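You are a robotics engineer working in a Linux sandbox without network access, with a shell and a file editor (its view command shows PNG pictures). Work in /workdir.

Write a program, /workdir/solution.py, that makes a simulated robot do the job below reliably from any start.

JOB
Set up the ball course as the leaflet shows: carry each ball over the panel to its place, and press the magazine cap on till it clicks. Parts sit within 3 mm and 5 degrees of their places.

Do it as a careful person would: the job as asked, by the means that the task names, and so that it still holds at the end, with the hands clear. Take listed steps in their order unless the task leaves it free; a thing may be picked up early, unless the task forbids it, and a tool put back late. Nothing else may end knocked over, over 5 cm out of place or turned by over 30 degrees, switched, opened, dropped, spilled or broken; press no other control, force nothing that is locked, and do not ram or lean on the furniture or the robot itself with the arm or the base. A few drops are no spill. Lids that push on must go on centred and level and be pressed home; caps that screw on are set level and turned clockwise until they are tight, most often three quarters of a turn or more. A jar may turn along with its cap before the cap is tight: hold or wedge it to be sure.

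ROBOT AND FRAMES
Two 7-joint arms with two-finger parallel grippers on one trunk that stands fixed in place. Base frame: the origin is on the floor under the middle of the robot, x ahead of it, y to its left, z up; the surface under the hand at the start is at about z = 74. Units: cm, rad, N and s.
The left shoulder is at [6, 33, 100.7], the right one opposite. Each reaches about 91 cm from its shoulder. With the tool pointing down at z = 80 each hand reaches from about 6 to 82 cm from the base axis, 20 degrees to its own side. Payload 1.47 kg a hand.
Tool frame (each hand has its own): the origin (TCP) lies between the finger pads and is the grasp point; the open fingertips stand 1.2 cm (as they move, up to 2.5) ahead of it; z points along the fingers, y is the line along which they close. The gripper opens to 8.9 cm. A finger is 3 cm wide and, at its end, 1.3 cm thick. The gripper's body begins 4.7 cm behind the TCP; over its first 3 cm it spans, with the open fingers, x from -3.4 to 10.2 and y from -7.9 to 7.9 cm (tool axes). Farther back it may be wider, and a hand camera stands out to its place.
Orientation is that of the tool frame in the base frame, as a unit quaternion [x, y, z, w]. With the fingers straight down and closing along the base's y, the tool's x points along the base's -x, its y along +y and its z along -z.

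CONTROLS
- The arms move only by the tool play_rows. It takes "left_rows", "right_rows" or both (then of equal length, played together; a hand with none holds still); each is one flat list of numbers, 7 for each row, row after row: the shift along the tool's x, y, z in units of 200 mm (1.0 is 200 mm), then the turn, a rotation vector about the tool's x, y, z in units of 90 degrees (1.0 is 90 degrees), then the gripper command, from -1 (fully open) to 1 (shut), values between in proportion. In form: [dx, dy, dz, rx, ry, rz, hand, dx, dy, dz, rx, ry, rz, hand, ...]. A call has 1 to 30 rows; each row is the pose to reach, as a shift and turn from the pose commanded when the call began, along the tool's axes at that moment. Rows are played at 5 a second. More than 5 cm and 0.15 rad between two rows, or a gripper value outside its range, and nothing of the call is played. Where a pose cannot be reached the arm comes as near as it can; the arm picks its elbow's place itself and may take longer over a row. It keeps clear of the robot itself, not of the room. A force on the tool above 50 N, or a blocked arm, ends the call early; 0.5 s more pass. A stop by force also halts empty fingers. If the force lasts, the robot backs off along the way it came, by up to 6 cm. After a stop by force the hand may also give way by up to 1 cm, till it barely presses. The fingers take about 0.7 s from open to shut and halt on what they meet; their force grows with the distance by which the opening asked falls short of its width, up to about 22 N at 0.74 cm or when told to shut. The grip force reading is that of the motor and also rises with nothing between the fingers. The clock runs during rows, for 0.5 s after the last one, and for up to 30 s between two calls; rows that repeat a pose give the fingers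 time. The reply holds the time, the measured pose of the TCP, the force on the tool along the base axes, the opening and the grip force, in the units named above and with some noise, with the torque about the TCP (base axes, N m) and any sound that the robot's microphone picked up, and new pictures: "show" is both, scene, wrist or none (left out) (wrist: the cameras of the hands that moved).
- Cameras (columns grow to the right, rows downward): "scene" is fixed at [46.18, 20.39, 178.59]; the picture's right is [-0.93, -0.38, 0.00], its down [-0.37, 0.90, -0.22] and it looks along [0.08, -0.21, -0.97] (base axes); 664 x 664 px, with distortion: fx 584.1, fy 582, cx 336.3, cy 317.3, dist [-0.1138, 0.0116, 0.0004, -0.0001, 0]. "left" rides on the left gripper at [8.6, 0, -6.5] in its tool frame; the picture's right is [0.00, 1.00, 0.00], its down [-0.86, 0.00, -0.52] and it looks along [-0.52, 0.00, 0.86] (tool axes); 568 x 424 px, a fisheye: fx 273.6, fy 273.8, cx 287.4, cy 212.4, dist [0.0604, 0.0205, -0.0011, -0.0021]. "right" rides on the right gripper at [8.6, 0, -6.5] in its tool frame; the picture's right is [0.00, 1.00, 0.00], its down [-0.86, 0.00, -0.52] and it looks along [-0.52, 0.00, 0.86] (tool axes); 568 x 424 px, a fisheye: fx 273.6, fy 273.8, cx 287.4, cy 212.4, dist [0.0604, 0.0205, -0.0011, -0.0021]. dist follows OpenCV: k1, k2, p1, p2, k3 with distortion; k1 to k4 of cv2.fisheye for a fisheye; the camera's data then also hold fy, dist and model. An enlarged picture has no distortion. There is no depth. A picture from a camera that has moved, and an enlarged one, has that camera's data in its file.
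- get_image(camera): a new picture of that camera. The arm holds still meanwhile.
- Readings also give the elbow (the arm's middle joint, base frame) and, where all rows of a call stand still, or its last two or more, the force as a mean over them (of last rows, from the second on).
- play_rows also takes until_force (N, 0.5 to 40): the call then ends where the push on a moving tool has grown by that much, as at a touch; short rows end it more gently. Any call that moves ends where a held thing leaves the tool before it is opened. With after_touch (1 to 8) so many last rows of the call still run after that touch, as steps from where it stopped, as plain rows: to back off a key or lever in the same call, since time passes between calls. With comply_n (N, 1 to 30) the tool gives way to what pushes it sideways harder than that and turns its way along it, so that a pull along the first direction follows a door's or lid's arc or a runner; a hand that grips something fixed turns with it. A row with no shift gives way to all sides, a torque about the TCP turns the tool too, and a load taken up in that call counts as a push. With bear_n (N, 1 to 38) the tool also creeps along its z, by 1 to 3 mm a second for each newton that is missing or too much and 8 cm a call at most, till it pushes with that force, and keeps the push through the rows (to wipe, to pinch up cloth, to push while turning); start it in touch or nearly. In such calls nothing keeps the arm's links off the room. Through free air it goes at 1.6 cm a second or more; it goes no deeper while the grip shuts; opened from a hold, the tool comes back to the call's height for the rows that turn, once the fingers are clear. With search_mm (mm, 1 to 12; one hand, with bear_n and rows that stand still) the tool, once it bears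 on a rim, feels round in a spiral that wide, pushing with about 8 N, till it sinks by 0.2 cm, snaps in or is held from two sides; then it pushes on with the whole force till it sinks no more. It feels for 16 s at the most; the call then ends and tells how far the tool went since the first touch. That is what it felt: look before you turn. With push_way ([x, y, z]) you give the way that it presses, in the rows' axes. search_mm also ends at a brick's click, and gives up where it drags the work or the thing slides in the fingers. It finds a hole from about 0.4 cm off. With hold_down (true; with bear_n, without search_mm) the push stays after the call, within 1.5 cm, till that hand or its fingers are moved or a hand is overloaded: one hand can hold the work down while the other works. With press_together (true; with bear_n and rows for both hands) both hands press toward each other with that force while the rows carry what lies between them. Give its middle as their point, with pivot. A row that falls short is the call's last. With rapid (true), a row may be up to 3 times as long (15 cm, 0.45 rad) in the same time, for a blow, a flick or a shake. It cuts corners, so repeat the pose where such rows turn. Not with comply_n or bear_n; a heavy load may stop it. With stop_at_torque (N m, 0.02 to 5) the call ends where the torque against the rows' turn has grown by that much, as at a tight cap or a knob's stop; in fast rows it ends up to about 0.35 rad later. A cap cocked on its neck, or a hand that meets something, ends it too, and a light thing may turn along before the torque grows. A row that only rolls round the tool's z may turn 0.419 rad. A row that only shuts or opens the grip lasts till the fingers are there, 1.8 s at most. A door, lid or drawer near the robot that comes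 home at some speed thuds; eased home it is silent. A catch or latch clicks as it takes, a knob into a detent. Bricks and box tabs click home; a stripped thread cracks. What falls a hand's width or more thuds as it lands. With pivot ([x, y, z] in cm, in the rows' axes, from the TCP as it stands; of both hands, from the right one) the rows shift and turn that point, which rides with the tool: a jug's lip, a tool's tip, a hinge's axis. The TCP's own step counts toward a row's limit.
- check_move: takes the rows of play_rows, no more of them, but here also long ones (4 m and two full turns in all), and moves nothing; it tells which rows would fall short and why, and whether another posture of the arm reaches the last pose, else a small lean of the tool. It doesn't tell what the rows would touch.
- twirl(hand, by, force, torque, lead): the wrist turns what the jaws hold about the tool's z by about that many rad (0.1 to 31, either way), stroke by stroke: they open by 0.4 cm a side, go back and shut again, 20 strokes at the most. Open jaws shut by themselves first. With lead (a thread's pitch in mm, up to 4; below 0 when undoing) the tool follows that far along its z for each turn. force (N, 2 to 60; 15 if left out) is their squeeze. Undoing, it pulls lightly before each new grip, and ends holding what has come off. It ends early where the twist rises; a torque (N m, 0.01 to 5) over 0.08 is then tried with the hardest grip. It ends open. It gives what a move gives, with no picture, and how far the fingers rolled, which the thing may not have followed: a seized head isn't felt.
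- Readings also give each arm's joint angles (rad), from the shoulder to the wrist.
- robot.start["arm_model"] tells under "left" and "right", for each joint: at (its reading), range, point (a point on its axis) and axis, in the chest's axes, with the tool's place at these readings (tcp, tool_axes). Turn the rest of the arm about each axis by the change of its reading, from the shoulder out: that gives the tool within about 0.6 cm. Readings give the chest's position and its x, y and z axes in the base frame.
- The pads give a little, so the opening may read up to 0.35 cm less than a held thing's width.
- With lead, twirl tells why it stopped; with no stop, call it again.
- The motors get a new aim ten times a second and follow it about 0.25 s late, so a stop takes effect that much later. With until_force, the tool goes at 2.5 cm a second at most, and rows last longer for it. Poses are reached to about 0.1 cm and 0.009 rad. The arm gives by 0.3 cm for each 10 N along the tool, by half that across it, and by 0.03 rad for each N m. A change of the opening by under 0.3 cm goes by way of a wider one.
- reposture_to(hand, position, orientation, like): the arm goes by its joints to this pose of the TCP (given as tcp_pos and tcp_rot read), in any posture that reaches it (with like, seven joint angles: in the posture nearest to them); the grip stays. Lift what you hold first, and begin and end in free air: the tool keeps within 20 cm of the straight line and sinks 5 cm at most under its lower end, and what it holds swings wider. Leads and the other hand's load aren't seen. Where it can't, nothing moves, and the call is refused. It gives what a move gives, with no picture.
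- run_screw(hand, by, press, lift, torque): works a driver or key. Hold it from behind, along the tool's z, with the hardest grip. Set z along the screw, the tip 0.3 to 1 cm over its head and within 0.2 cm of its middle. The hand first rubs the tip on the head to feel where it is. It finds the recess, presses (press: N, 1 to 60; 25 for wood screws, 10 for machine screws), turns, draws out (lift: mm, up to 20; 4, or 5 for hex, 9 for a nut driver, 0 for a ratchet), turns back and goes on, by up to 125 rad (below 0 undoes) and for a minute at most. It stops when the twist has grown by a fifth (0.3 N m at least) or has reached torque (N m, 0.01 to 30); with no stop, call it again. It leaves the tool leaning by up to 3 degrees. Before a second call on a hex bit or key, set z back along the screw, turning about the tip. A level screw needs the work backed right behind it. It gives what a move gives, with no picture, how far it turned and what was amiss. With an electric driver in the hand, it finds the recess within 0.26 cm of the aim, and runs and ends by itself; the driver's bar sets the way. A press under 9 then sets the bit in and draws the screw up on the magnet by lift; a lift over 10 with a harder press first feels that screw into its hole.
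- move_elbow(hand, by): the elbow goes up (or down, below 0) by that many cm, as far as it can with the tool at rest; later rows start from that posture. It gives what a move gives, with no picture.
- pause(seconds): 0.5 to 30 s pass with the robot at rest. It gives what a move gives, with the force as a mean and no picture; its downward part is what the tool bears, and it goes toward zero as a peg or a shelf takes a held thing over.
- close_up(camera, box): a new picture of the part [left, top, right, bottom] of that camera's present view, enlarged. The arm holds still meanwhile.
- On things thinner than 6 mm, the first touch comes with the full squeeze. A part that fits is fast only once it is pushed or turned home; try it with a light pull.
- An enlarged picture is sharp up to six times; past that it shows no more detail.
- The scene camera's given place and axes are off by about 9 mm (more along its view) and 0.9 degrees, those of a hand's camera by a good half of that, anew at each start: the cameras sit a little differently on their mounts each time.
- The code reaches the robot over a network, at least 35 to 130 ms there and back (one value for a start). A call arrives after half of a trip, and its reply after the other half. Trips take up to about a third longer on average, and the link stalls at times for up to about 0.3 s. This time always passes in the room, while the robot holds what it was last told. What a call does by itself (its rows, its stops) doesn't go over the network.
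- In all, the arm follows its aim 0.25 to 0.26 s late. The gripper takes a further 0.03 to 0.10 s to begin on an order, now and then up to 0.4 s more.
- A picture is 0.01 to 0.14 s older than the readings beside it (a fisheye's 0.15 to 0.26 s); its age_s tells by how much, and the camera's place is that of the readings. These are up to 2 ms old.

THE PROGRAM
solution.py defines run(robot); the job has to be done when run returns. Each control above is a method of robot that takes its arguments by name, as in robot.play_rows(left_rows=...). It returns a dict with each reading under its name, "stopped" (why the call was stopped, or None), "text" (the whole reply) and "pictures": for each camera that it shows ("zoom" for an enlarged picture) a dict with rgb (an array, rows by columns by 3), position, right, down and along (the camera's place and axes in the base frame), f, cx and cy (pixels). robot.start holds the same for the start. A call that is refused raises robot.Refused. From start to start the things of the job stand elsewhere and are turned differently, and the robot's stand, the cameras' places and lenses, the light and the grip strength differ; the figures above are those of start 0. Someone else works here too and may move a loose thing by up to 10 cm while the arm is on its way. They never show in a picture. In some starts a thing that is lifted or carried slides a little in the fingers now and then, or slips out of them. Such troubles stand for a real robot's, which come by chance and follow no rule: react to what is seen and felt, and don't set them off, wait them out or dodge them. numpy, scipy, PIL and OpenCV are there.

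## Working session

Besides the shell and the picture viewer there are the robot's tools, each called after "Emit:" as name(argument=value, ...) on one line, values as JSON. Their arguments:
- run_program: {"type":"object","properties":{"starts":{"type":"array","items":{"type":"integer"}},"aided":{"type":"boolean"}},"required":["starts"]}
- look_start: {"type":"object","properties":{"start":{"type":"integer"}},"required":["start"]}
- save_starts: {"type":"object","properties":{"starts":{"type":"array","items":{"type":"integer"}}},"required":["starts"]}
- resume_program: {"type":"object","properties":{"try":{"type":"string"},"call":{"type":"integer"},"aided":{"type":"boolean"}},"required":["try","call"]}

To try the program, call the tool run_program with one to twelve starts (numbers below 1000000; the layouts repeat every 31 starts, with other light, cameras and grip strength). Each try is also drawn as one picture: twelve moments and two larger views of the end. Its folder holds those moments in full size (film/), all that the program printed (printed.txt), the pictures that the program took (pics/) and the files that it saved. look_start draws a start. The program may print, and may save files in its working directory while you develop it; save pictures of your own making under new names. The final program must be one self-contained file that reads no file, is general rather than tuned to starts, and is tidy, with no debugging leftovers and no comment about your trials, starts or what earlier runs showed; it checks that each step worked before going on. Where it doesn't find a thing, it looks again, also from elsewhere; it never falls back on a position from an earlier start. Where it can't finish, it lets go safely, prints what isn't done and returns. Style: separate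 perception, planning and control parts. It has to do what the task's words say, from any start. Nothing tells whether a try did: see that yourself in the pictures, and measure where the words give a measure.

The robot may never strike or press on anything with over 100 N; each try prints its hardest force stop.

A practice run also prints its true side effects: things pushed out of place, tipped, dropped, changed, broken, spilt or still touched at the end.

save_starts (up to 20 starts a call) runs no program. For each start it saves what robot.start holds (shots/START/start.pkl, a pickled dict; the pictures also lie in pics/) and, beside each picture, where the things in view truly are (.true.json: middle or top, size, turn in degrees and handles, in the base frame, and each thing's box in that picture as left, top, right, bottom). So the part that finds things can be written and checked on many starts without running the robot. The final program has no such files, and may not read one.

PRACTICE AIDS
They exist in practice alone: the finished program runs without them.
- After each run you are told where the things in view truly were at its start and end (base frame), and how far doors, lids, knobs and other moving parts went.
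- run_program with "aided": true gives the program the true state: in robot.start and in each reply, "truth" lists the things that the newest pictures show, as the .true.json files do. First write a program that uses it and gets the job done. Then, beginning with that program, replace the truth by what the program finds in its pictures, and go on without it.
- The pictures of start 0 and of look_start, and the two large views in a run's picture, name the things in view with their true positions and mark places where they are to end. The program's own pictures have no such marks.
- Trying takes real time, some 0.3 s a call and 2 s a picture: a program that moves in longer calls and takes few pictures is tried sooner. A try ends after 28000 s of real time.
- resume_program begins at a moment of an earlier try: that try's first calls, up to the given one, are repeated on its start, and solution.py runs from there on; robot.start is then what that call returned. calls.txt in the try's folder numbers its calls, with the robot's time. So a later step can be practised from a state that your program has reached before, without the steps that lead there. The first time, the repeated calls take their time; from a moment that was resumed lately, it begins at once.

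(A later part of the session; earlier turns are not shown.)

```bash
cd /workdir; cat src/d_find.py src/g_control.py
```

```text
# The hue, its width and the least saturation of each strong colour.
HUES = {"red": (2, 14, 0.5), "orange": (27, 11, 0.55), "yellow": (53, 15, 0.35), "green": (136, 30, 0.4),
        "azure": (203, 12, 0.2), "blue": (224, 11, 0.38)}
COLOURS = (*HUES, "black", "white", "grey", "beige")


def colour_fits(image, table_colour):
    """For each of the colours, a map of how well each pixel fits it when judged against the table."""
    hue, saturation, value = cv2.split(cv2.cvtColor(image / np.float32(table_colour), cv2.COLOR_RGB2HSV))
    bright = min(1.2, 240 / table_colour.max())
    lit, neutral = ramp(value, 0.2, 0.35), 1 - ramp(saturation, 0.15, 0.3)
    hues = [(1 - ramp(abs(wrap(hue - middle)), 0.6 * width, 1.2 * width)) * ramp(saturation, 0.6 * least, 1.2 * least)
            for middle, width, least in HUES.values()]
    black = 1 - ramp(value, 0.3, 0.45)
    white = ramp(value, 0.22 + 0.7 * bright, bright + 0.03)
    grey = ramp(value, 0.3, 0.45) * (1 - ramp(value, 0.8, 0.95))
    beige = (1 - ramp(abs(hue - 42), 15, 30)) * ramp(saturation, 0.04, 0.1)
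    beige *= ramp(value, 0.4, 0.55) * (1 - ramp(value, 1.0, 1.1))
    return [*(fits * lit for fits in hues), black, white * neutral, grey * neutral, beige * neutral]


def colour_maps(view, panel):
    """For each pixel of the view: how well it fits each colour, and lastly whether it shows the room."""
    if "colours" not in view.cache:
        points = panel(grid(np.arange(-20, 21, 1.5), np.arange(-45, 41, 1.5), [0]))
        points = points[PANEL.solids.placed(panel).distance(points) > 2]
        points = points[view.sees(points)]
        if len(points) > 250 or view.camera.table_colour is None:
            view.camera.table_colour = np.median(view.sample(view.smooth, view.project(points)[None])[0], axis=0)
        room = view.room_mask()
        maps = [*colour_fits(view.smooth, view.camera.table_colour), room]
        view.cache["colours"] = (255 * np.stack(maps, -1) * room[..., None]).astype(np.uint8)
    return view.cache["colours"]


def colours_at(views, panel, points):
    """The mean fit of each colour at the points, over the views that show them."""
    total = np.zeros((*points.shape[:-1], len(COLOURS) + 1), np.float32)
    for view in views:
        u, v = np.moveaxis(np.clip(view.project(points).round(), 0, view.size - 1).astype(int), -1, 0)
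        total += colour_maps(view, panel)[v, u]
    return total[..., :-1] / np.maximum(total[..., -1:], 255 * min(2, len(views)))


class Sighting(NamedTuple):
    """A fitted pose, with the share of the thing's edges that show there and how well its colours agree."""
    pose: Pose
    edges: float
    colours: float

    @property
    def score(self):
        return self.edges * max(self.colours, 0.1) ** 0.5

    @property
    def plausible(self):
        """Good enough where the thing is expected."""
        return self.edges > 0.45 or self.edges > 0.25 and self.colours > 0.6

    @property
    def sure(self):
        """Good enough where it is not."""
        enough = (0.5, 0.25), (0.4, 0.5), (0.25, 0.7)
        return any(self.edges > edges and self.colours > colours for edges, colours in enough)


class Table:
    """Where everything was last seen. A thing in a hand, or one that is lost, has no entry."""

    def __init__(self, panel, poses=()):
        self.panel, self.poses = panel, {PANEL: panel, **dict(poses)}

    def solids(self, without=()):
        return join(thing.solids.placed(pose) for thing, pose in self.poses.items() if thing not in without)

    def with_thing(self, thing, pose):
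        return Table(self.panel, {**self.poses, thing: pose})

    def levels(self, point):
        """The heights at which a part may rest there: several near a rack's edge, or if a rack is not known."""
        levels = [0.0]
        for carrier in (PANEL, PARTS_RACK, BALL_RACK):
            half = carrier.BASE.half[0]
            outside = (abs(self.poses[carrier].inverse()(point)) - half)[:2].max() if carrier in self.poses else 0.0
            if outside < -1.0:
                return [2 * half[2]]
            if outside < 1.0:
                levels.append(2 * half[2])
        return levels

    def crowded(self, thing, pose):
        """Tells whether the thing would stick deep in another one."""
        return self.solids(without=[thing]).distance(pose(thing.solids.centre)).min() < -0.1

    def shows(self, thing, view):
        """Tells whether enough of the thing's edges would be in the view to miss it there."""
        pose = self.poses[thing]
        edges = visible_edges(thing, pose, view, self.solids(without=[thing, TUBE]))[0]
        return len(edges.point) > 0.6 * len(thing.outline(pose.inverse()(view.pose.p)).point)

    def examine(self, thing, guesses, views, slack, spread=ON_LEVEL, axes=(X, Y), reaches=None):
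        """Fits the thing near the best of some poses, and tells how well its edges and colours show there."""
        blockers = self.solids(without=[thing, TUBE])
        trials = [slide_to_edges(thing, pose, views, blockers, slack, axes) for pose in guesses]
        reaches = reaches or (thing.reaches if all(view.plain for view in views) else (0.15, 0.12, 0.1, 0.08))
        pose, edges = fit(thing, max(trials, key=lambda trial: trial[0])[1], views, spread, reaches, blockers)
        colours = sum(weight * colours_at(views, self.panel, pose(points))[:, COLOURS.index(colour)].mean()
                      for colour, weight, points in thing.marks)
        return Sighting(pose, float(edges), float(colours))

    def examine_held(self, thing, grip, views):
        """Like examine, for a thing between the fingers of the first view's hand.

        It may have slid along the pads and swung about their middle.
        """
        tool, pads = views[0].tool, Pose(tip_reach(views[0].opening) / 2 * Z)
        spread = Spread((0.5, 0.05, 0.5), (0.4, 4, 0.4), tool.R)
        kept = self.examine(thing, [tool @ grip], views, 0, spread)
        swings = (0,) if isinstance(thing, Ball) else (0, -3, 3, -6, 6, -10, 10, -14, 14, -19, 19, -25, 25)
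        guesses = [tool @ pads @ Pose(R=turn(Y, swing)) @ pads.inverse() @ grip for swing in swings]
        slid = self.examine(thing, guesses, views, 1.3, spread, tool.R.T[::2])
        if max(kept.edges, slid.edges) < 0.65:
            farther = [guess.shifted(way * tool.axis) for guess in guesses for way in (-2.4, 2.4)]
            slid_far = self.examine(thing, farther, views, 1.3, spread, tool.R.T[::2])
            slid = slid_far if slid_far.edges > slid.edges else slid
        return slid if slid.edges > max(kept.edges + 0.1, 0.4) else kept

    def colour_of(self, view, points):
        """Tells black and red from a ball that is neither."""
        fits = dict(zip(COLOURS, colours_at([view], self.panel, points).mean(0)))
        return "red" if fits["red"] > 0.4 else "black" if fits["black"] > 0.5 else "white"


def is_lying(thing, pose):
    return not isinstance(thing, Ball) and abs(pose.axis[2]) < 0.7


def propped(thing, pose):
    """Poses like this one, but with a side or an end of the thing resting on something."""
    lying = is_lying(thing, pose)
    if thing is PLATE:
        hinges = [turn(Z, yaw) @ pose.R[:, 0] for yaw in range(0, 180, 45 if lying else 180)]
    else:
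        hinges = [unit(np.cross(pose.axis, Z))] if lying else []
    middle = Pose(pose(thing.middle))
    poses = [middle @ Pose(R=turn(hinge, pitch)) @ middle.inverse() @ pose
             for hinge in hinges for pitch in range(-40, 41, 8)]
    return [p.shifted((lowest(pose, [thing.solids]) - lowest(p, [thing.solids])) * Z) for p in poses]


class Search:
    """Seeks things in a patch of the table: first by their colours, level by level, then by their edges."""
    STEP = 0.5

    def __init__(self, table, views, middle, half):
        self.table, self.views, self.layers = table, views, {}
        x, y = (m + np.arange(-h, h + 0.01, self.STEP) for m, h in zip(middle, half))
        self.floor = grid(x, y, [TABLE]).reshape(len(x), len(y), 3)
        self.on_panel = self.covered_by(PANEL.BASE.placed(table.panel))

    def covered_by(self, solids):
        return solids.distance(self.floor.reshape(-1, 3) + 0.25 * Z).reshape(self.floor.shape[:2]) < 0

    def open_floor(self):
        """Where a part can lie: in front of the wall, and not in the leaflet or the binder."""
        free = self.floor[..., 0] < 95
        for thing in {LEAFLET, BINDER} & set(self.table.poses):
            free &= ~self.covered_by(box(*np.transpose(thing.solids.bounds())).placed(self.table.poses[thing]))
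        return free

    def layer(self, height):
        """The colours that the views show at that height over the patch."""
        level = round(max(height, 0) / self.STEP)
        if level not in self.layers:
            colours = colours_at(self.views, self.table.panel, self.floor + level * self.STEP * Z)
            self.layers[level] = np.ascontiguousarray(np.moveaxis(colours, -1, 0))
        return self.layers[level]

    def colour_score(self, thing, rest):
        """For each place in the patch, how well the thing's marks agree with the colours if it rests there."""
        total, (rows, columns) = np.zeros(self.floor.shape[:2], np.float32), self.floor.shape[:2]
        for colour, weight, points in thing.marks:
            for x, y, z in rest(points):
                i, j = round(x / self.STEP), round(y / self.STEP)
                source = self.layer(z)[COLOURS.index(colour), max(i, 0):max(rows + i, 0), max(j, 0):max(columns + j, 0)]
                total[max(-i, 0):, max(-j, 0):][:source.shape[0], :source.shape[1]] += weight / len(points) * source
        return total

    def guesses(self, thing, rests):
        """For a few places where the colours speak for the thing, the poses among these rests that suit them best."""
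        scores = np.array([self.colour_score(thing, rest) * ~self.on_panel for rest in rests])
        if thing in PARTS and self.on_panel.any():
            scores += [self.colour_score(thing, rest.shifted(Panel.TOP * Z)) * self.on_panel for rest in rests]
        best, places = scores.max(0) * (self.open_floor() if thing in PARTS else 1), []
        tops = np.argwhere((best >= cv2.dilate(best, np.ones((9, 9)))) & (best > max(0.1, 0.3 * best.max())))
        for i, j in sorted(tops, key=lambda at: -best[tuple(at)])[:30]:
            window = np.s_[max(i - 4, 0):i + 5, max(j - 4, 0):j + 5]
            nearby, floor = scores[(..., *window)].reshape(len(rests), -1), self.floor[window].reshape(-1, 3)
            poses = [rests[k].shifted(floor[nearby[k].argmax()]) for k in np.argsort(-nearby.max(1))[:thing.trials]]
            if thing in PARTS:
                poses = [pose.shifted(level * Z) for pose in poses for level in self.table.levels(pose(thing.middle))]
            if len(places) < 5 and not all(self.table.crowded(thing, pose) for pose in poses):
                places.append(poses)
        return places

    def sight(self, thing, poses):
        """Fits the thing near the best of the poses. With views enough, a part may also lean or sit a little higher."""
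        level = self.table.examine(thing, poses, self.views, 2.42 if len(poses) < 6 else 1.54)
        if thing not in PARTS or len(self.views) < 3 or level.edges < 0.15:
            return level
        guesses = [level.pose, *propped(thing, level.pose)]
        free = self.table.examine(thing, guesses, self.views, 0.66, FREE, reaches=(0.9, 0.6, *thing.reaches))
        rise = lowest(free.pose, [thing.solids]) - lowest(level.pose, [thing.solids])
        best = free if free.edges > 1.2 * level.edges and -0.3 < rise < 1.0 else level
        if thing is PLATE and is_lying(thing, best.pose):
            flipped = self.table.examine(thing, [best.pose @ Plate.UPSIDE_DOWN], self.views, 0)
            return flipped if flipped.colours > best.colours else best
        return best

    def find(self, thing, hints=()):
        """The thing's pose, or None where it does not show well enough. Hints are poses to try first."""
        best = None
        seeds = (poses for rests in thing.rests for poses in self.guesses(thing, rests))
        for poses in itertools.chain(([hint] for hint in hints), seeds):
            sighting = self.sight(thing, poses)
            if sighting.sure and (best is None or sighting.score > best.score):
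                best = sighting
            if best and best.edges > 0.6 and best.colours > 0.35:
                break
        return best and best.pose


# ======================================================================================
# Control
# ======================================================================================

class Setback(Exception):
    """Something did not go as planned; the step may be tried again."""


class Rig:
    """The robot's arms and cameras, with their latest readings. A pace is the cm and degrees of one row."""
    PACES = {"quick": (9.0, 18.0), "steady": (2.5, 6.0), "slow": (2.0, 4.0), "feel": (0.45, 1.5), "creep": (0.15, 1.0)}
    MOST_ROWS, MOST_CALLS = 30, 8

    def __init__(self, robot):
        self.robot, self.readings = robot, dict(robot.start)
        self.cameras = {name: Camera(name) for name in ("scene", *SIDES)}
        self.asked_opening = dict.fromkeys(SIDES, OPEN)
        self.clicks = 0

    def tool(self, side):
        return Pose(self.readings[side + "_tcp_pos"], Rotation.from_quat(self.readings[side + "_tcp_rot"]).as_matrix())

    def opening(self, side):
        return self.readings[side + "_opening"]

    def stance(self, side):
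        return stance_of(side, self.tool(side), SIDES[side] * np.degrees(self.readings[side + "_joint angles"][6]))

    def hand(self, side):
        return join([HAND_BODY, fingers(self.opening(side))]).placed(self.tool(side))

    def view(self, camera, picture):
        if camera not in SIDES:
            return View(picture, self.cameras[camera])
        return View(picture, self.cameras[camera], self.tool(camera), self.opening(camera), self.hand(other(camera)))

    def start_views(self):
        return [self.view(name, picture) for name, picture in self.robot.start["pictures"].items()]

    def look(self, camera):
        return self.view(camera, self.robot.get_image(camera=camera)["pictures"][camera])

    def close_up(self, side, points, margin=1.0):
        """An enlarged view of the points from a hand's camera."""
        eye = self.tool(side) @ CAMERA_MOUNT
        place = dict(zip(("position", "right", "down", "along"), (eye.p, *eye.R.T)))
        wide = View({**self.robot.start["pictures"][side], **place}, Camera(side))
        pixels = wide.project(points)
        half = np.clip(np.ptp(pixels, axis=0).max() / 2 + margin * wide.scale_at(points.mean(0)), 48, 170)
        middle = np.clip((pixels.min(0) + pixels.max(0)) / 2, half, wide.size - half)
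        frame = [int(edge) for edge in (*(middle - half), *(middle + half))]
        return self.view(side, self.robot.close_up(camera=side, box=frame)["pictures"]["zoom"])

    def rows(self, steps):
        """The rows for poses that are given for each hand in its present tool frame."""
        length, rows = max(map(len, steps.values())), {}
        for side, poses in steps.items():
            grip = float(np.clip(1 - 2 * self.asked_opening[side] / OPEN, -1, 1))
            poses = poses + poses[-1:] * (length - len(poses))
            rows[side + "_rows"] = [float(v) for p in poses for v in (*p.p / 20, *rotvec(p.R) / (np.pi / 2), grip)]
        return rows

    def can_follow(self, side, poses):
        """Tells whether the arm, as it stands now, would get through these poses."""
        steps = [self.tool(side).inverse() @ pose for pose in self.path(side, poses, 40.0, 90.0)]
        with suppress(self.robot.Refused):
            return "short" not in self.robot.check_move(**self.rows({side: steps}))["text"]
        return True

    def wrist_flipped(self, side):
        return self.readings[side + "_joint angles"][5] < 0

    def stretch(self, side):
        """Stretches the arm out high, where wound-up joints can turn back to the middle of their ranges."""
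        pose = stance(SHOULDERS[side] + (66, 0, 34), 0, 77)
        orientation = Rotation.from_matrix(pose.R).as_quat().tolist()
        with suppress(self.robot.Refused):
            self.readings.update(self.robot.reposture_to(hand=side, position=pose.p.tolist(), orientation=orientation,
                                                         like=[0, 0, 0, 1.7, 0, 0.1, 0]))

    def play(self, steps, **options):
        """Plays one call's rows, and counts the clicks that are heard."""
        try:
            reply = self.robot.play_rows(**self.rows(steps), **options)
        except self.robot.Refused as refusal:
            raise Setback(f"a move was refused ({refusal})") from refusal
        self.readings.update(reply)
        self.clicks += any(word in str(reply.get("heard")) for word in ("click", "snap"))
        return reply

    def path(self, side, poses, step, swing):
        return sweep([self.stance(side)] + [stance_of(side, pose) for pose in poses], step, swing)

    def move(self, routes, pace="steady", rest=2, **options):
        """Takes each given hand through its list of poses and lets it come to rest. Returns the last reply."""
        paths = {side: self.path(side, poses, *self.PACES[pace]) for side, poses in routes.items()}
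        paths = {side: poses + poses[-1:] * rest for side, poses in paths.items()}
        if pace == "quick":
            options["rapid"] = True
        for _ in range(self.MOST_CALLS):
            steps = {side: [self.tool(side).inverse() @ pose for pose in poses] for side, poses in paths.items()}
            overturned = [i for poses in steps.values() for i, p in enumerate(poses) if not p.near(Pose(), np.inf, 160)]
            count = max(1, min([self.MOST_ROWS, *overturned]))
            reply = self.play({side: poses[:count] for side, poses in steps.items()}, **options)
            paths = {side: self.path(side, [poses[count]], *self.PACES[pace]) + poses[count + 1:]
                     for side, poses in paths.items() if poses[count:]}
            if reply["stopped"] or not paths:
                break
        return reply

    def shift(self, shifts, pace, rest=2, **options):
        """Moves each given hand straight by a vector of the base frame, without turning it. Returns the last reply."""
        count = max(1, int(np.ceil(max(map(np.linalg.norm, shifts.values())) / self.PACES[pace][0])))
        shares = np.r_[np.arange(count + 1) / count, np.ones(rest)]
        if pace == "quick":
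            options["rapid"] = True
        for done in range(0, len(shares) - 1, self.MOST_ROWS):
            ahead = shares[done + 1:][:self.MOST_ROWS] - shares[done]
            reply = self.play({side: [Pose(share * shift @ self.tool(side).R) for share in ahead]
                               for side, shift in shifts.items()}, **options)
            if reply["stopped"]:
                break
        return reply

    def set_fingers(self, side, opening):
        self.asked_opening[side] = opening
        self.play({side: [Pose()] * 2})
```

```bash
cd /workdir; cat src/c_views.py; cat dev/common.py dev/ed.py dev/drop.py dev/lay.py dev/rec.py
```

```text
# ======================================================================================
# Perception
# ======================================================================================

class Camera:
    """What is learnt about one camera: how it sits on its mount, and how its data differ from the arm's."""

    def __init__(self, name):
        self.name = name
        self.fault = Pose()
        self.offsets = []
        self.table_colour = None

    def note(self, given, tool):
        expected = tool @ CAMERA_MOUNT
        self.offsets.append(np.r_[expected.p - given.p, rotvec(expected.R @ given.R.T)])

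    def true_pose(self, given):
        if self.offsets:
            offset = np.mean(self.offsets, axis=0)
            given = Pose(given.p + offset[:3], from_rotvec(offset[3:]) @ given.R)
        return given @ self.fault


class View:
    """A picture with its camera. A hand's view also knows where its own fingers and the other hand were."""

    def __init__(self, picture, camera, tool=None, opening=OPEN, other_hand=None):
        self.camera, self.lens, self.rgb = camera, picture, picture["rgb"]
        axes = np.column_stack([picture["right"], picture["down"], picture["along"]])
        self.given = Pose(picture["position"], Rotation.from_matrix(axes).as_matrix())
        self.smooth = cv2.GaussianBlur(self.rgb.astype(np.float32), (0, 0), 0.7)
        self.f, self.size = picture["f"], np.array(self.rgb.shape[1::-1])
        self.tool, self.opening, self.plain = tool, opening, picture.get("dist") is not None
        self.hand = None
        if tool is not None:
            camera.note(self.given, tool)
            self.hand = join([fingers(opening), box((-3, 3), (-8.7, 8.7), (-9, -4.7))]).placed(tool)
            self.screens = join([self.hand, other_hand])
        self.cache = {}

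    @property
    def pose(self):
        return self.camera.true_pose(self.given)

    def project(self, points):
        """The pixels at which points of the base frame show."""
        local = self.pose.inverse()(points)
        x, y, z = local[..., 0], local[..., 1], local[..., 2]
        k = self.lens.get("dist")
        if k is not None and self.lens["model"] == "fisheye":
            r = np.hypot(x, y) + 1e-9
            t = np.arctan2(r, z)
            scale = np.where(t < 1.25, t * np.polyval([*k[3::-1], 1], t * t), 9.0) / r
            u, v = x * scale, y * scale
        else:
            u, v = x / np.maximum(z, 1e-3), y / np.maximum(z, 1e-3)
            if k is not None:
                r2 = np.minimum(u * u + v * v, 2.0)
                scale = np.polyval([k[4], k[1], k[0], 1], r2)
                u, v = (u * scale + 2 * k[2] * u * v + k[3] * (r2 + 2 * u * u),
                        v * scale + 2 * k[3] * u * v + k[2] * (r2 + 2 * v * v))
        return np.stack([self.lens["cx"] + self.f * u, self.lens["cy"] + self.lens.get("fy", self.f) * v], -1)

    def framed(self, pixels, margin=3):
        return ((pixels > margin) & (pixels < self.size - 1 - margin)).all(-1)

    def sees(self, points):
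        seen = self.framed(self.project(points))
        return seen if self.hand is None else seen & ~self.screens.hides(points, self.pose.p, grow=0.12)

    def room_mask(self):
        """1 where the picture shows the room, 0 on its border, its dark corners and the hand's own fingers."""
        mask = np.zeros(self.rgb.shape[:2], np.uint8)
        mask[1:-1, 1:-1] = 1
        if self.lens.get("model") == "fisheye":
            rows, columns = np.indices(mask.shape)
            mask[np.hypot(columns - self.lens["cx"], rows - self.lens["cy"]) > 1.1 * self.f] = 0
        if self.hand is not None:
            for i in range(len(self.hand.centre)):
                pixels = self.project(Solids(*(field[i:i + 1] for field in self.hand)).skin(2.0))
                cv2.fillConvexPoly(mask, cv2.convexHull(np.clip(pixels, -3000, 3000).astype(np.int32)), 0)
        return cv2.erode(mask, np.ones((5, 5)))

    def slopes(self, blur):
        """The picture's change along its rows and its columns, over about that many pixels, without soft shading."""
        blur = max(1, round(blur))
        if blur not in self.cache:
            soft = cv2.GaussianBlur(self.smooth, (0, 0), 0.8 * blur) - cv2.GaussianBlur(self.smooth, (0, 0), 3 * blur)
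            self.cache[blur] = [cv2.Sobel(soft, -1, *order, scale=blur / 8) for order in ((1, 0), (0, 1))]
        return self.cache[blur]

    def scale_at(self, point):
        """Pixels for each cm."""
        return self.f / np.linalg.norm(point - self.pose.p)

    @staticmethod
    def sample(image, pixels):
        pixels = np.clip(pixels, -9, 9999).astype(np.float32)
        return cv2.remap(image, pixels[..., 0], pixels[..., 1], cv2.INTER_LINEAR, borderMode=cv2.BORDER_REPLICATE)

    def plan_view(self, frame, half, per_cm):
        """The picture's brightness laid out on the xy plane of a frame, and where that plane is in the picture."""
        x, y = (np.arange(-round(h * per_cm), round(h * per_cm) + 1) / per_cm for h in half)
        pixels = self.project(frame(np.stack(np.meshgrid(x, y, [0], indexing="ij"), -1)[:, :, 0]))
        blur = max(0.3, 0.4 * self.scale_at(frame.p) / per_cm)
        return self.sample(cv2.GaussianBlur(self.smooth.mean(-1), (0, 0), blur), pixels), self.framed(pixels)


class Matches(NamedTuple):
    """Edge points of a model (in its own frame) and the picture's edges that were found for them."""
    view: View
    point: np.ndarray
    pixel: np.ndarray
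    normal: np.ndarray
    tolerance: float
    sought: int


def visible_edges(thing, pose, view, blockers=None):
    """The thing's edge points that the view shows, with their pixels and the edges' normals there."""
    eye = pose.inverse()(view.pose.p)
    edges = thing.outline(eye)
    edges = edges.where(view.sees(pose(edges.point)))
    if thing.cover is not None:
        edges = edges.where(~thing.cover.hides(edges.point, eye))
    if blockers is not None:
        edges = edges.where(~blockers.hides(pose(edges.point), view.pose.p))
    pixel, ahead, outside = (view.project(pose(edges.point + 0.01 * way)) for way in (0, edges.tangent, edges.outward))
    normal = unit(ahead - pixel)[:, ::-1] * [1, -1]
    return edges, pixel, normal * np.where(((outside - pixel) * normal).sum(1) < 0, -1, 1)[:, None]


def slide_to_edges(thing, pose, views, blockers, slack, axes=(X, Y)):
    """Shifts the pose along two axes, by up to `slack` cm, till the pictures' edges lie best on the thing's.

    Returns how strong they are there, and the pose.
    """
    step = np.clip(3 / min(view.scale_at(pose.p) for view in views), 0.08, 0.22)
    steps = step * np.arange(-round(slack / step), round(slack / step) + 1)
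    shifts = np.array(list(itertools.product(steps, steps))) @ np.array(axes)
    votes, voters = -1e-6 * np.linalg.norm(shifts, axis=1), 20
    for view in views:
        edges, pixel, normal = visible_edges(thing, pose, view, blockers)
        if len(pixel):
            few = slice(None, None, 1 + len(pixel) // 70)
            pixels = view.project(pose(edges.point[few])[:, None] + shifts)
            du, dv = (view.sample(slope, pixels) for slope in view.slopes(0.64 * step * view.scale_at(pose.p)))
            nu, nv, change = normal[few, 0, None, None], normal[few, 1, None, None], edges.change[few, None]
            across, along = nu * du + nv * dv, nu * dv - nv * du
            strength = np.where(change.any(-1), (across * change).sum(-1) - abs((along * change).sum(-1)),
                                np.linalg.norm(across, axis=-1) - np.linalg.norm(along, axis=-1))
            votes, voters = votes + np.tanh(np.maximum(strength, 0) / 5).sum(0), voters + len(strength)
    return votes.max() / voters, pose.shifted(shifts[votes.argmax()])


def match_edges(thing, pose, view, reach, blockers=None):
    """Seeks each visible edge point of the thing in the picture, up to `reach` cm across its edge."""
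    edges, pixel, normal = visible_edges(thing, pose, view, blockers)
    if not len(pixel):
        return Matches(view, edges.point, pixel, normal, 1.0, 0)
    span, along = max(2, round(reach * view.scale_at(pose.p))), normal[:, ::-1] * [1, -1]
    steps = np.arange(-span - 5, span + 5.1, 0.5)
    across = pixel[:, None] + steps[:, None] * normal[:, None]
    before, middle, after = (view.sample(view.smooth, across + s * along[:, None]) for s in (-1.5, 0, 1.5))
    profile = (before + middle + after) / 3
    slope, steps = profile[:, 2:] - profile[:, :-2], steps[1:-1]
    signed = np.einsum("nsc,nc->ns", slope, edges.change)
    strength = np.where(edges.change.any(1)[:, None], np.maximum(signed, 0), np.linalg.norm(slope, axis=-1))
    crosswise = np.linalg.norm(after - before, axis=-1)[:, 1:-1] / 3

    inner = strength[:, 1:-1]
    peak = (inner >= strength[:, :-2]) & (inner > strength[:, 2:]) & (abs(steps[1:-1]) <= span)
    peak &= inner > np.maximum(3, 1.3 * cv2.blur(strength, (21, 1))[:, 1:-1])
    peak &= crosswise[:, 1:-1] < 0.6 * np.linalg.norm(slope, axis=-1)[:, 1:-1]
    merit = peak * np.sqrt(inner) * np.exp(-(steps[1:-1] / span) ** 2)
    best, row = merit.argmax(1) + 1, np.arange(len(pixel))
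    a, b, c = (strength[row, best + i] for i in (-1, 0, 1))
    shift = steps[best] + 0.25 * (a - c) / np.minimum(a - 2 * b + c, -1e-6)
    found = peak.any(1)
    return Matches(view, edges.point[found], (pixel + shift[:, None] * normal)[found], normal[found],
                   max(0.5, span / 5), len(pixel))


def edge_errors(matches, pose):
    return ((matches.view.project(pose(matches.point)) - matches.pixel) * matches.normal).sum(1)


class Spread(NamedTuple):
    """How far a pose may be off: cm along and degrees about three axes."""
    shift: tuple
    swing: tuple
    axes: np.ndarray = np.eye(3)

    def stiffness(self):
        reaches = self.shift, np.radians(self.swing)
        return block_diag(*(self.axes / np.square(reach) @ self.axes.T for reach in reaches))


ON_LEVEL = Spread((1, 1, 0.001), (0.01, 0.01, 10))
STANDING = Spread((1, 1, 0.01), (0.25, 0.25, 10))
FREE = Spread((1, 1, 1), (5, 5, 5))
ON_MOUNT = Spread((0.7, 0.7, 0.7), (0.9, 0.9, 0.9))


def adjust(all_matches, pose, stiffness, cameras=(), rounds=4):
    """Moves the pose, and the given cameras on their mounts, till the matched edges meet."""
    start, count = pose, 6 * (1 + len(cameras))
    stiffness = block_diag(stiffness, *[ON_MOUNT.stiffness()] * len(cameras))
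    for _ in range(rounds):
        moved = [np.r_[pose.p - start.p, rotvec(pose.R @ start.R.T)]]
        moved += [np.r_[c.fault.p, rotvec(c.fault.R)] for c in cameras]
        normal_matrix, gradient = stiffness, stiffness @ np.concatenate(moved)
        for m in all_matches:
            points, eye = pose(m.point), m.view.pose
            pixels = m.view.project(points + 0.01 * np.vstack([np.zeros(3), np.eye(3)])[:, None])
            error = ((pixels[0] - m.pixel) * m.normal).sum(1) / m.tolerance
            pull = ((pixels[1:] - pixels[0]) * m.normal).sum(-1).T / (0.01 * m.tolerance)
            jacobian = np.zeros((len(points), count))
            jacobian[:, :6] = np.hstack([pull, np.cross(points - pose.p, pull)])
            if m.view.camera in cameras:
                i = 6 + 6 * cameras.index(m.view.camera)
                jacobian[:, i:i + 6] = -np.hstack([pull @ eye.R, np.cross(points - eye.p, pull) @ eye.R])
            weighted = jacobian.T / (1 + error ** 2)
            normal_matrix, gradient = normal_matrix + weighted @ jacobian, gradient + weighted @ error
        step = -np.linalg.solve(normal_matrix, gradient).reshape(-1, 6)
        pose = Pose(pose.p + step[0, :3], from_rotvec(step[0, 3:]) @ pose.R)
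        for camera, s in zip(cameras, step[1:]):
            camera.fault = camera.fault @ Pose(s[:3], from_rotvec(s[3:]))
    return pose


def fit(thing, pose, views, spread=FREE, reaches=(0.5, 0.3, 0.15, 0.08), blockers=None):
    """Refines a pose on the thing's edges. Returns it with the share of the edge points that it explains."""
    spin = pose.R[:, thing.round_about]
    stiffness = spread.stiffness() + block_diag(np.zeros((3, 3)), 1e6 * spin @ spin.T)
    for reach in reaches:
        matches = [match_edges(thing, pose, view, reach, blockers) for view in views]
        pose = adjust(matches, pose, stiffness)
    tolerance = 0.04 if len(views) == 1 else 0.07
    explained = sum((abs(edge_errors(m, pose)) < max(1.0, tolerance * m.view.scale_at(pose.p))).sum() for m in matches)
    return pose, explained / max(sum(m.sought for m in matches), 25)


def rough_panel(views):
    """Finds the panel to within a few cm by its stripes. Returns its pose and the share of it that shows stripes."""
    per_cm, best = 3, (None, 0.0)
    for yaw in range(-40, 41, 8):
        frame = Pose((55, 0, TABLE + Panel.TOP), turn(Z, yaw))
        stripes = 0
        for view in views:
            grey, framed = view.plan_view(frame, (40, 55), per_cm)
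            grey = np.log(grey + 10)
            wave = (grey - cv2.blur(grey, (2 * per_cm, 1))) * np.exp(1j * np.pi * np.arange(grey.shape[1]) / per_cm)
            energy = np.hypot(*(cv2.GaussianBlur(part, (0, 0), 1.5 * per_cm) for part in (wave.real, wave.imag)))
            stripes = np.maximum(stripes, ramp(energy, 0.03, 0.12) * framed)
        share = cv2.blur(stripes, (34 * per_cm + 1, 16 * per_cm + 1))
        i, j = np.unravel_index(share.argmax(), share.shape)
        if share[i, j] > best[1]:
            best = Pose(frame((i / per_cm - 40, j / per_cm - 55, -Panel.TOP)), frame.R), float(share[i, j])
    return best


def panel_in_view(view, guess):
    """The panel's pose as one uncalibrated view shows it, and how well the edges fit."""
    per_cm, slack, best = 5, 7, (-1.0, guess)
    x, y = np.meshgrid(*(np.arange(-h * per_cm, h * per_cm + 1) / per_cm for h in (10, 20)), indexing="ij")
    template = cv2.GaussianBlur(PANEL.brightness(x, y).astype(np.float32), (0, 0), 1.2)
    for yaw in np.arange(-9, 9.1, 1.5):
        frame = Pose(guess((0, 0, Panel.TOP)), guess.R @ turn(Z, yaw))
        grey, _ = view.plan_view(frame, (10 + slack, 20 + slack), per_cm)
        _, score, _, (j, i) = cv2.minMaxLoc(cv2.matchTemplate(grey, template, cv2.TM_CCOEFF_NORMED))
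        if score > best[0]:
            best = score, Pose(frame((i / per_cm - slack, j / per_cm - slack, -Panel.TOP)), frame.R)
    trials = [fit(PANEL, best[1] @ Pose(slip * Y), [view], Spread((1, 1, 1), (1, 1, 3)), (0.6, 0.4, 0.25, 0.15, 0.08))
              for slip in (0, -2, 2)]
    return max(trials, key=lambda trial: trial[1])


def calibrate(views, guess):
    """Finds the panel's pose and each camera's place on its mount from views of the panel.

    Returns the pose and the views that agree with it.
    """
    matches = []
    for view in views:
        pose, share = panel_in_view(view, guess)
        if share > 0.45:
            matches.append(match_edges(PANEL, pose, view, 0.08))
    cameras = list({m.view.camera: None for m in matches})
    pose, stiffness = guess, ON_LEVEL._replace(shift=(5, 5, 0.001)).stiffness()
< truncated lines 293-302 >
...og(run):
    cams={n:Camera(n) for n in('scene','left','right')};V=[]
    for e in pickle.load(open(f'/workdir/runs/{run}/log.pkl','rb')):
        if 'pic' not in e: continue
        v=View(e['pic'],cams[e['cam']],None if e['tool'] is None else Pose(*e['tool']),e['opening']);v.tag=e['tag'];v.entry=e;V.append(v)
    return cams,V
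def truth(start):
    T={}
    for c in ('scene','left','right'):
        for t in json.load(open(f'/workdir/shots/{start%31}/pics/000_{c}.true.json'))['things']: T[(t['name'],tuple(t['centre']))]=t
    return list(T.values())
def overlay(v,items,scale=1):
    im=cv2.resize(v.rgb,None,fx=scale,fy=scale,interpolation=cv2.INTER_CUBIC)
    for thing,pose in items:
        eye=pose.inverse()(v.pose.p);e=thing.outline(eye);vis=v.sees(pose(e.point))
        if thing.cover is not None: vis&=~thing.cover.hides(e.point,eye)
        for u in (v.project(pose(e.point[vis]))+.5)*scale-.5: cv2.circle(im,(int(u[0]*16),int(u[1]*16)),11,(255,0,255),-1,cv2.LINE_AA,4)
    return im

import re
BALLS=('black','white','red','green','orange')
def run_truth(run):
    """True poses at the start, by short names (from the saved shots of the same layout)."""
    n=int(run.split('start')[1])%31
    T={}
    for c in ('scene','left','right'):
        for t in json.load(open(f'/workdir/shots/{n}/pics/000_{c}.true.json'))['things']: T.setdefault(t['name'],{})[tuple(t['centre'])]=t
    return {k:list(v.values()) for k,v in T.items()}
def calibrated(run,cache=True):
    cams,V=loadlog(run)
    f=f'/workdir/runs/{run}/cal.pkl'
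    if cache and os.path.exists(f):
        p,R,F=pickle.load(open(f,'rb'))
        for n,c in cams.items(): c.fault=Pose(*F[n])
        return Pose(p,R),V
    g=rough_panel(V[:3])[0]
    pose,ok=calibrate([v for v in V[3:] if v.tag[:4] in('wide','clos','zoom','scen')][:13],g)
    pickle.dump((pose.p,pose.R,{n:(c.fault.p,c.fault.R) for n,c in cams.items()}),open(f,'wb'))
    print(run,'calibrated',pose.p,round(azimuth(pose.R[:,0]),2),len(ok))
    return pose,V
SURVEYS=[os.path.basename(r) for r in sorted(glob.glob('/workdir/runs/00[89]_*'))]
def loadrec(run):
    f=open(glob.glob(f'/workdir/runs/{run}*/rec.pkl')[0] if not os.path.exists(run) else run,'rb');start=pickle.load(f);L=[]
    while True:
        try: L.append(pickle.load(f))
        except Exception: return start,L
def recpics(L):
    return [(i,k,p) for i,(n,a,r) in enumerate(L) for k,p in (r.get('pictures') or {}).items()]

THINGS={t.name:t for t in (PANEL,PARTS_RACK,BALL_RACK,LEAFLET,BINDER,*PARTS)}
TNAMES={PLATE:'hurdle plate',TUBE:'magazine tube',CAP:'magazine cap',SHORT_STAND:'short ball stand',TALL_STAND:'tall ball stand'}
def mid(th): lo,hi=th.solids.bounds();return (lo+hi)/2
class Case:
    def __init__(s,run,d,reply):
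        s.run,s.d,s.n,s.callers,s.truth,s.reply=run,d,d['n'],d['callers'],reply.get('truth',[]),reply
        s.table=Table(Pose(*d['poses']['panel']),{THINGS[k]:Pose(*v) for k,v in d['poses'].items()})
        s.side,s.thing,s.grip=(d['held'][0],THINGS[d['held'][1]],Pose(*d['held'][2])) if d['held'] else (None,)*3
    @cached_property
    def view(s):
        d=s.d;cam=Camera(d['camera']);fault,off,col=d['cams'][d['camera']];cam.fault=Pose(*fault);cam.table_colour=col
        v=View(list(s.reply['pictures'].values())[0],cam,d['tool'] and Pose(*d['tool']),d['opening'],join([p.placed(Pose(*t)) for k,(t,o) in d['tools'].items() if k!=d['camera'] for p in (HAND_BODY,fingers(o))]))
        if off is not None: cam.offsets=[off]
        return v
    def true(s,th,near):
        L=[t for t in s.truth if t['name']==TNAMES.get(th,'practice ball')]
        return min(L,key=lambda t:np.linalg.norm(t['centre']-near)) if L else None
    def terr(s,th,pose,near=None):
        t=s.true(th,pose(mid(th)) if near is None else near);return (pose(mid(th))-t['centre'])*10 if t else np.full(3,np.nan)
def cases(run,caller=None):
    run=os.path.basename(glob.glob(f'/workdir/runs/{run}*')[0]) if not os.path.exists(f'/workdir/runs/{run}') else run
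    start,L=loadrec(f'/workdir/runs/{run}/rec.pkl');L=[l for l in L if 'refused' not in l[2]];f=open(f'/workdir/runs/{run}/state.pkl','rb');out=[]
    while True:
        try: d=pickle.load(f)
        except Exception: return out
        if caller is None or caller in d['callers']: out.append(Case(run,d,L[d['n']-1][2]))
def runs(pat): return [os.path.basename(r) for r in sorted(glob.glob('/workdir/runs/'+pat))]

for f in sorted(glob.glob('/workdir/src/[gh]_*.py')): exec(compile(open(f).read(),f,'exec'))
def survey_of(run):
    """A lookout with the calibrated views of a dev run's first survey, and the true things."""
    f=open(f'/workdir/runs/{run}/rec.pkl','rb');start=pickle.load(f);d=pickle.load(open(f'/workdir/runs/{run}/state.pkl','rb'))
    class R: pass
    R.start=start;rig=Rig(R);views=[];T={}
    for t in start['truth']: T.setdefault(t['name'],{})[tuple(t['centre'])]=t
    while True:
        name,k,r=pickle.load(f)
        for t in r.get('truth',[]): T.setdefault(t['name'],{})[tuple(t['centre'])]=t
        if name=='get_image':
            views.append(rig.view(k['camera'],r['pictures'][k['camera']]))
            if k['camera']=='scene': break
        elif name=='play_rows': rig.readings.update(r)
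    for n,(fault,off,col) in d['cams'].items():
        rig.cameras[n].fault=Pose(*fault)
        if off is not None: rig.cameras[n].offsets=[off]
    L=Lookout(rig);L.table=Table(Pose(*d['poses']['panel']))
    return L,views,{k:list(v.values()) for k,v in T.items()}
def sub(f,a,b):
    f='/workdir/'+f;s=open(f).read();assert a in s,(f,a);open(f,'w').write(s.replace(a,b,1))
def between(f,a,b,new):
    """replaces from a up to (not including) b"""
    f='/workdir/'+f;s=open(f).read();i=s.index(a);j=s.index(b,i+1) if b else len(s);open(f,'w').write(s[:i]+new+s[j:])
B,C,D,K,F,G,H=('src/%s.py'%n for n in ('b_things','c_views','d_find','e_kin','f_plan','g_control','h_job'))
def rep(f,a,b):
    s=open('/workdir/'+f).read();assert s.count(a)==1,(f,s.count(a),a);open('/workdir/'+f,'w').write(s.replace(a,b))

# ---- practice harness: lets each thing go once, early in its carry ----
STEPS=tuple(s for s in STEPS if s.thing in _ONLY)
_D={'armed':None,'done':set()}
_carry=Handler.carry
def _c(self,seat,stop,*a,**k):
    if self.thing not in _D['done'] and self.thing in _DROP and any(s.thing is self.thing and np.allclose(s.seat(self.table).pose.p,seat.pose.p) for s in STEPS if s.carrier in self.table.poses):
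        _D['done'].add(self.thing);self.lookout.park(other(self.side));_D['armed']=self
    _carry(self,seat,stop,*a,**k)
Handler.carry=_c
_play=Rig.play
def _p(self,steps,**o):
    h=_D['armed']
    if not h: return _play(self,steps,**o)
    _D['armed']=None;rows=self.rows(steps);r=np.reshape(rows[h.side+'_rows'],(-1,7))
    k=min(len(r)-1,int(np.random.default_rng(int(abs(self.tool(h.side).p[0])*1e4)).uniform(*_ROWS)))
    r[k:,6]=1-2*(h.width+_GAPE)/OPEN;r=r[:k+5];rows[h.side+'_rows']=r.ravel().tolist()
    self.asked_opening[h.side]=h.width+_GAPE
    _log('>> DROP',h.thing,'row',k,'from',(self.tool(h.side)@Pose(r[k,:3]*20,from_rotvec(r[k,3:6]*np.pi/2))@h.grip)(h.thing.middle).round())
    _D['watch']=h.thing
    self.readings.update(self.robot.play_rows(**rows));return {'stopped':'dropped'}
Rig.play=_p
_stock=Lookout.take_stock
def _s(self):
    _stock(self);th=_D.pop('watch',None)
    if th:
        p=self.table.poses.get(th);t=_true(th,p(th.middle) if p else self.table.panel.p)
        _log('>> LANDED',th,t and (t['centre'],t['tilt']),'found',p and (p(th.middle).round(1),round(angle_between(p.axis,Z))))
Lookout.take_stock=_s
_work=Job.work
def _w(self):
    global STEPS
    while True:
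        _work(self)
        if not self.to_do(): return
        th=self.to_do()[0].thing;print('SKIP',th)
        STEPS=tuple(s for s in STEPS if s.thing is not th and s.carrier is not th)
Job.work=_w;Job.MOST_TRIES=3

# ---- practice harness: lays the first thing down flat on the bare table ----
STEPS=tuple(s for s in STEPS if s.thing in _ONLY)
_D={'done':set()}
_carry=Handler.carry
def _c(self,seat,stop,*a,**k):
    th=self.thing
    if th not in _D['done'] and th in _DROP:
        _D['done'].add(th);self.lookout.park(other(self.side))
        rng=np.random.default_rng(int(abs(self.rig.tool(self.side).p[0])*1e4))
        spots=free_spots(self.table,th,8) or free_spots(self.table,th,6)
        spots=sorted(spots,key=lambda s:np.linalg.norm(s-SHOULDERS[self.side]-(45,0,0)))
        spot=spots[0];now=self.held_pose
        R=turn(Z,rng.uniform(-40,40))@now.R@turn(X,rng.choice([-1,1])*24)
        goal=Pose(spot+1.0*Z-unit(R[:,2]*[1,1,0])*4,R)
        tool=goal@self.grip.inverse();body=[HAND_BODY,fingers(self.width),th.solids.placed(self.grip)]
        self.go(Room(self.table).flight(self.side,[self.rig.tool(self.side),tool],body)+[tool],'steady')
        _log('>> DROP',th,goal.p)
        self.rig.set_fingers(self.side,OPEN);self.rig.shift({self.side:10*Z},'slow');_D['watch']=th
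        raise Setback('laid down')
    _carry(self,seat,stop,*a,**k)
Handler.carry=_c
_stock=Lookout.take_stock
def _s(self):
    _stock(self);th=_D.pop('watch',None)
    if th:
        p=self.table.poses.get(th);t=_true(th,p(th.middle) if p else self.table.panel.p)
        _log('>> LANDED',th,t and (t['centre'],t['tilt']),'found',p and (p(th.middle).round(1),round(angle_between(p.axis,Z))))
Lookout.take_stock=_s
Job.MOST_TRIES=3


# ---- development recorder ----
import pickle, time
np.set_printoptions(suppress=True,precision=2,linewidth=200)
class _Rec:
    def __init__(s, robot):
        s.r = robot; s.start = robot.start; s.Refused = robot.Refused; s.f = open('rec.pkl', 'wb'); s.n = 0; s.clock=0
        pickle.dump(dict(robot.start), s.f)
    def __getattr__(s, name):
        def call(**k):
            try: out = getattr(s.r, name)(**k)
            except s.Refused as e:
                pickle.dump((name, k, {'refused': str(e)}), s.f); s.f.flush(); raise
            s.n += 1; s.clock=out.get('clock',s.clock)
            if out.get('heard') or out.get('stopped'): _log('   call',name,out.get('heard'),(out.get('stopped') or '')[:90])
            _truth(name,out)
            pickle.dump((name, k, dict(out)), s.f); s.f.flush()
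            return out
        return call
_J=[None];_T={}
_NAMES={PLATE:'hurdle plate',TUBE:'magazine tube',CAP:'magazine cap',SHORT_STAND:'short ball stand',TALL_STAND:'tall ball stand'}
def _mid(th): lo,hi=th.solids.bounds();return (lo+hi)/2
def _true(th,near,out=None):
    L=[t for t in (out or _T.get('last',{})).get('truth',[]) if t['name']==_NAMES.get(th,'practice ball')]
    return min(L,key=lambda t:np.linalg.norm(t['centre']-near)) if L else None
def _truth(name,out):
    if 'truth' not in out: return
    _T['last']=out
    h=_J[0] and _J[0].handler
    if not h or h.thing is None or _J[0].rig.asked_opening[h.side]>0 or h.side+'_tcp_pos' not in out:
        if not h or h.thing is None: _T.pop('g',None)
        return
    tool=Pose(out[h.side+'_tcp_pos'],Rotation.from_quat(out[h.side+'_tcp_rot']).as_matrix())
    t=_true(h.thing,(tool@h.grip)(_mid(h.thing)),out)
    if t is None: return
    g=tool.inverse()(t['centre']);old=_T.setdefault('g',h.grip(_mid(h.thing)))
    if np.linalg.norm(g-old)>0.16:
        _log('   TRUE slide',h.thing,((g-old)*10).round(1),'tilt',t['tilt'],'at',t['centre'],'open',out[h.side+'_opening']);_T['g']=g
def _terr(th,pose):
    t=_true(th,pose(_mid(th))) if th in PARTS else None
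    return ' TERR %s t%s'%(((pose(_mid(th))-t['centre'])*10).round(1),t['tilt']) if t else ''
_R=[None];_LOG=[None]
def _log(*a):
    if _LOG[0] is None: _LOG[0]=open('dev.log','w')
    print('%3d %3d'%(_R[0].n,_R[0].clock),*a,file=_LOG[0]);_LOG[0].flush()
def _pe(a,b): return '%s %s'%(((a.p-b.p)*10).round(1),(rotvec(a.R@b.R.T)*1000).round())
def _wrap(owner,name,fmt):
    f=owner[name] if isinstance(owner,dict) else getattr(owner,name)
    def g(*a,**k):
        out=f(*a,**k);t=fmt(out,*a,**k)
        if t: _log(t)
        return out
    owner.__setitem__(name,g) if isinstance(owner,dict) else setattr(owner,name,g)
_wrap(Table,'examine',lambda o,self,th,gs,vs,*a,**k:'   ex %s %dv%s %.2f %.2f %s at %s'%(th,len(vs),'' if vs[0].plain else 'z',o.edges,o.colours,_pe(o.pose,gs[0]),o.pose.p)+_terr(th,o.pose))
_wrap(globals(),'plan_transfer',lambda o,tab,seat,*a,**k:not k and 'PLAN %s '%seat.thing+('%s %.1f gap %.2f %s %s'%(o.side,o.cost,o.pick.gap,stance_of(o.side,o.pick.tool).round(),stance_of(o.side,o.place.tool).round()) if o else 'NONE'))
_wrap(Lookout,'measure_grip',lambda o,self,side,th,g:'  grip %s %s open %.2f'%(o.p,_pe(o,g),self.rig.opening(side)))
_wrap(Table,'colour_of',lambda o,self,v,pts:'  peek %s %s'%(o,dict((c,round(float(x),2)) for c,x in zip(COLOURS,colours_at([v],self.panel,pts).mean(0)) if x>.05)))
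_wrap(Lookout,'watch',lambda o,self,side,*a:'  watch %s %s'%(self.watcher,stance_of(side,self.rig.tool(side)).round()))
_wrap(Rig,'can_follow',lambda o,self,side,poses:not o and '  CANNOT %s %s'%(side,stance_of(side,poses[0]).round()))
_wrap(globals(),'plan_clearing',lambda o,*a:o and 'CLEAR %s %s'%(o.thing,o.pose.p))
_wrap(Handler,'height_over',lambda o,self,seat:'  over %s F %s'%(((self.rig.tool(self.side)(self.grip.p)-seat.pose.p)*10).round(1),np.array(self.rig.readings[self.side+'_ft_force'])))
_wrap(Lookout,'check_around',lambda o,*a:o and 'MOVED %s'%o)
_ji=Job.__init__
def _jinit(self,r): _ji(self,r);_J[0]=self
Job.__init__=_jinit
import sys
_S=[None]
def _state(o,self,camera,picture):
    j=_J[0]
    if j is None or j.table is None: return
    if _S[0] is None: _S[0]=open('state.pkl','wb')
    f=sys._getframe();callers=[]
    while f: callers.append(f.f_code.co_name);f=f.f_back
    h=j.handler;P=lambda p:None if p is None else (p.p,p.R)
    pickle.dump(dict(n=_R[0].n,camera=camera,callers=callers[2:12],tool=P(o.tool),opening=o.opening,
        cams={n:(P(c.fault),np.mean(c.offsets,0) if c.offsets else None,c.table_colour) for n,c in self.cameras.items()},
        poses={t.name:P(p) for t,p in j.table.poses.items()},
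        tools={s:(P(self.tool(s)),self.opening(s)) for s in SIDES},
        held=h and h.thing and (h.side,h.thing.name,P(h.grip))),_S[0]);_S[0].flush()
_wrap(Rig,'view',_state)
_print=print
def print(*a,**k):
    if 'file' not in k: _log('>>',*a)
    _print(*a,**k)
_attempt=attempt
def attempt(action,*a):
    def f(*a):
        try: action(*a)
        except Setback: raise
        except Exception:
            import traceback;_print(traceback.format_exc());_log('>> CRASH');raise
    return _attempt(f,*a)
_run = run
def run(robot):
    t = time.time(); c = time.process_time();_R[0]=_Rec(robot)
    try: _run(_R[0])
    finally: print('real %.0f cpu %.0f' % (time.time() - t, time.process_time() - c))
_wrap(Rig,'stretch',lambda o,self,side:'>> UNWIND %s %s'%(side,np.array(self.readings[side+'_joint angles'])))
_wrap(Handler,'beyond_reach',lambda o,self,plan,seat:o and '>> BEYOND %s'%('pick' if o is plan.pick else 'place'))
```

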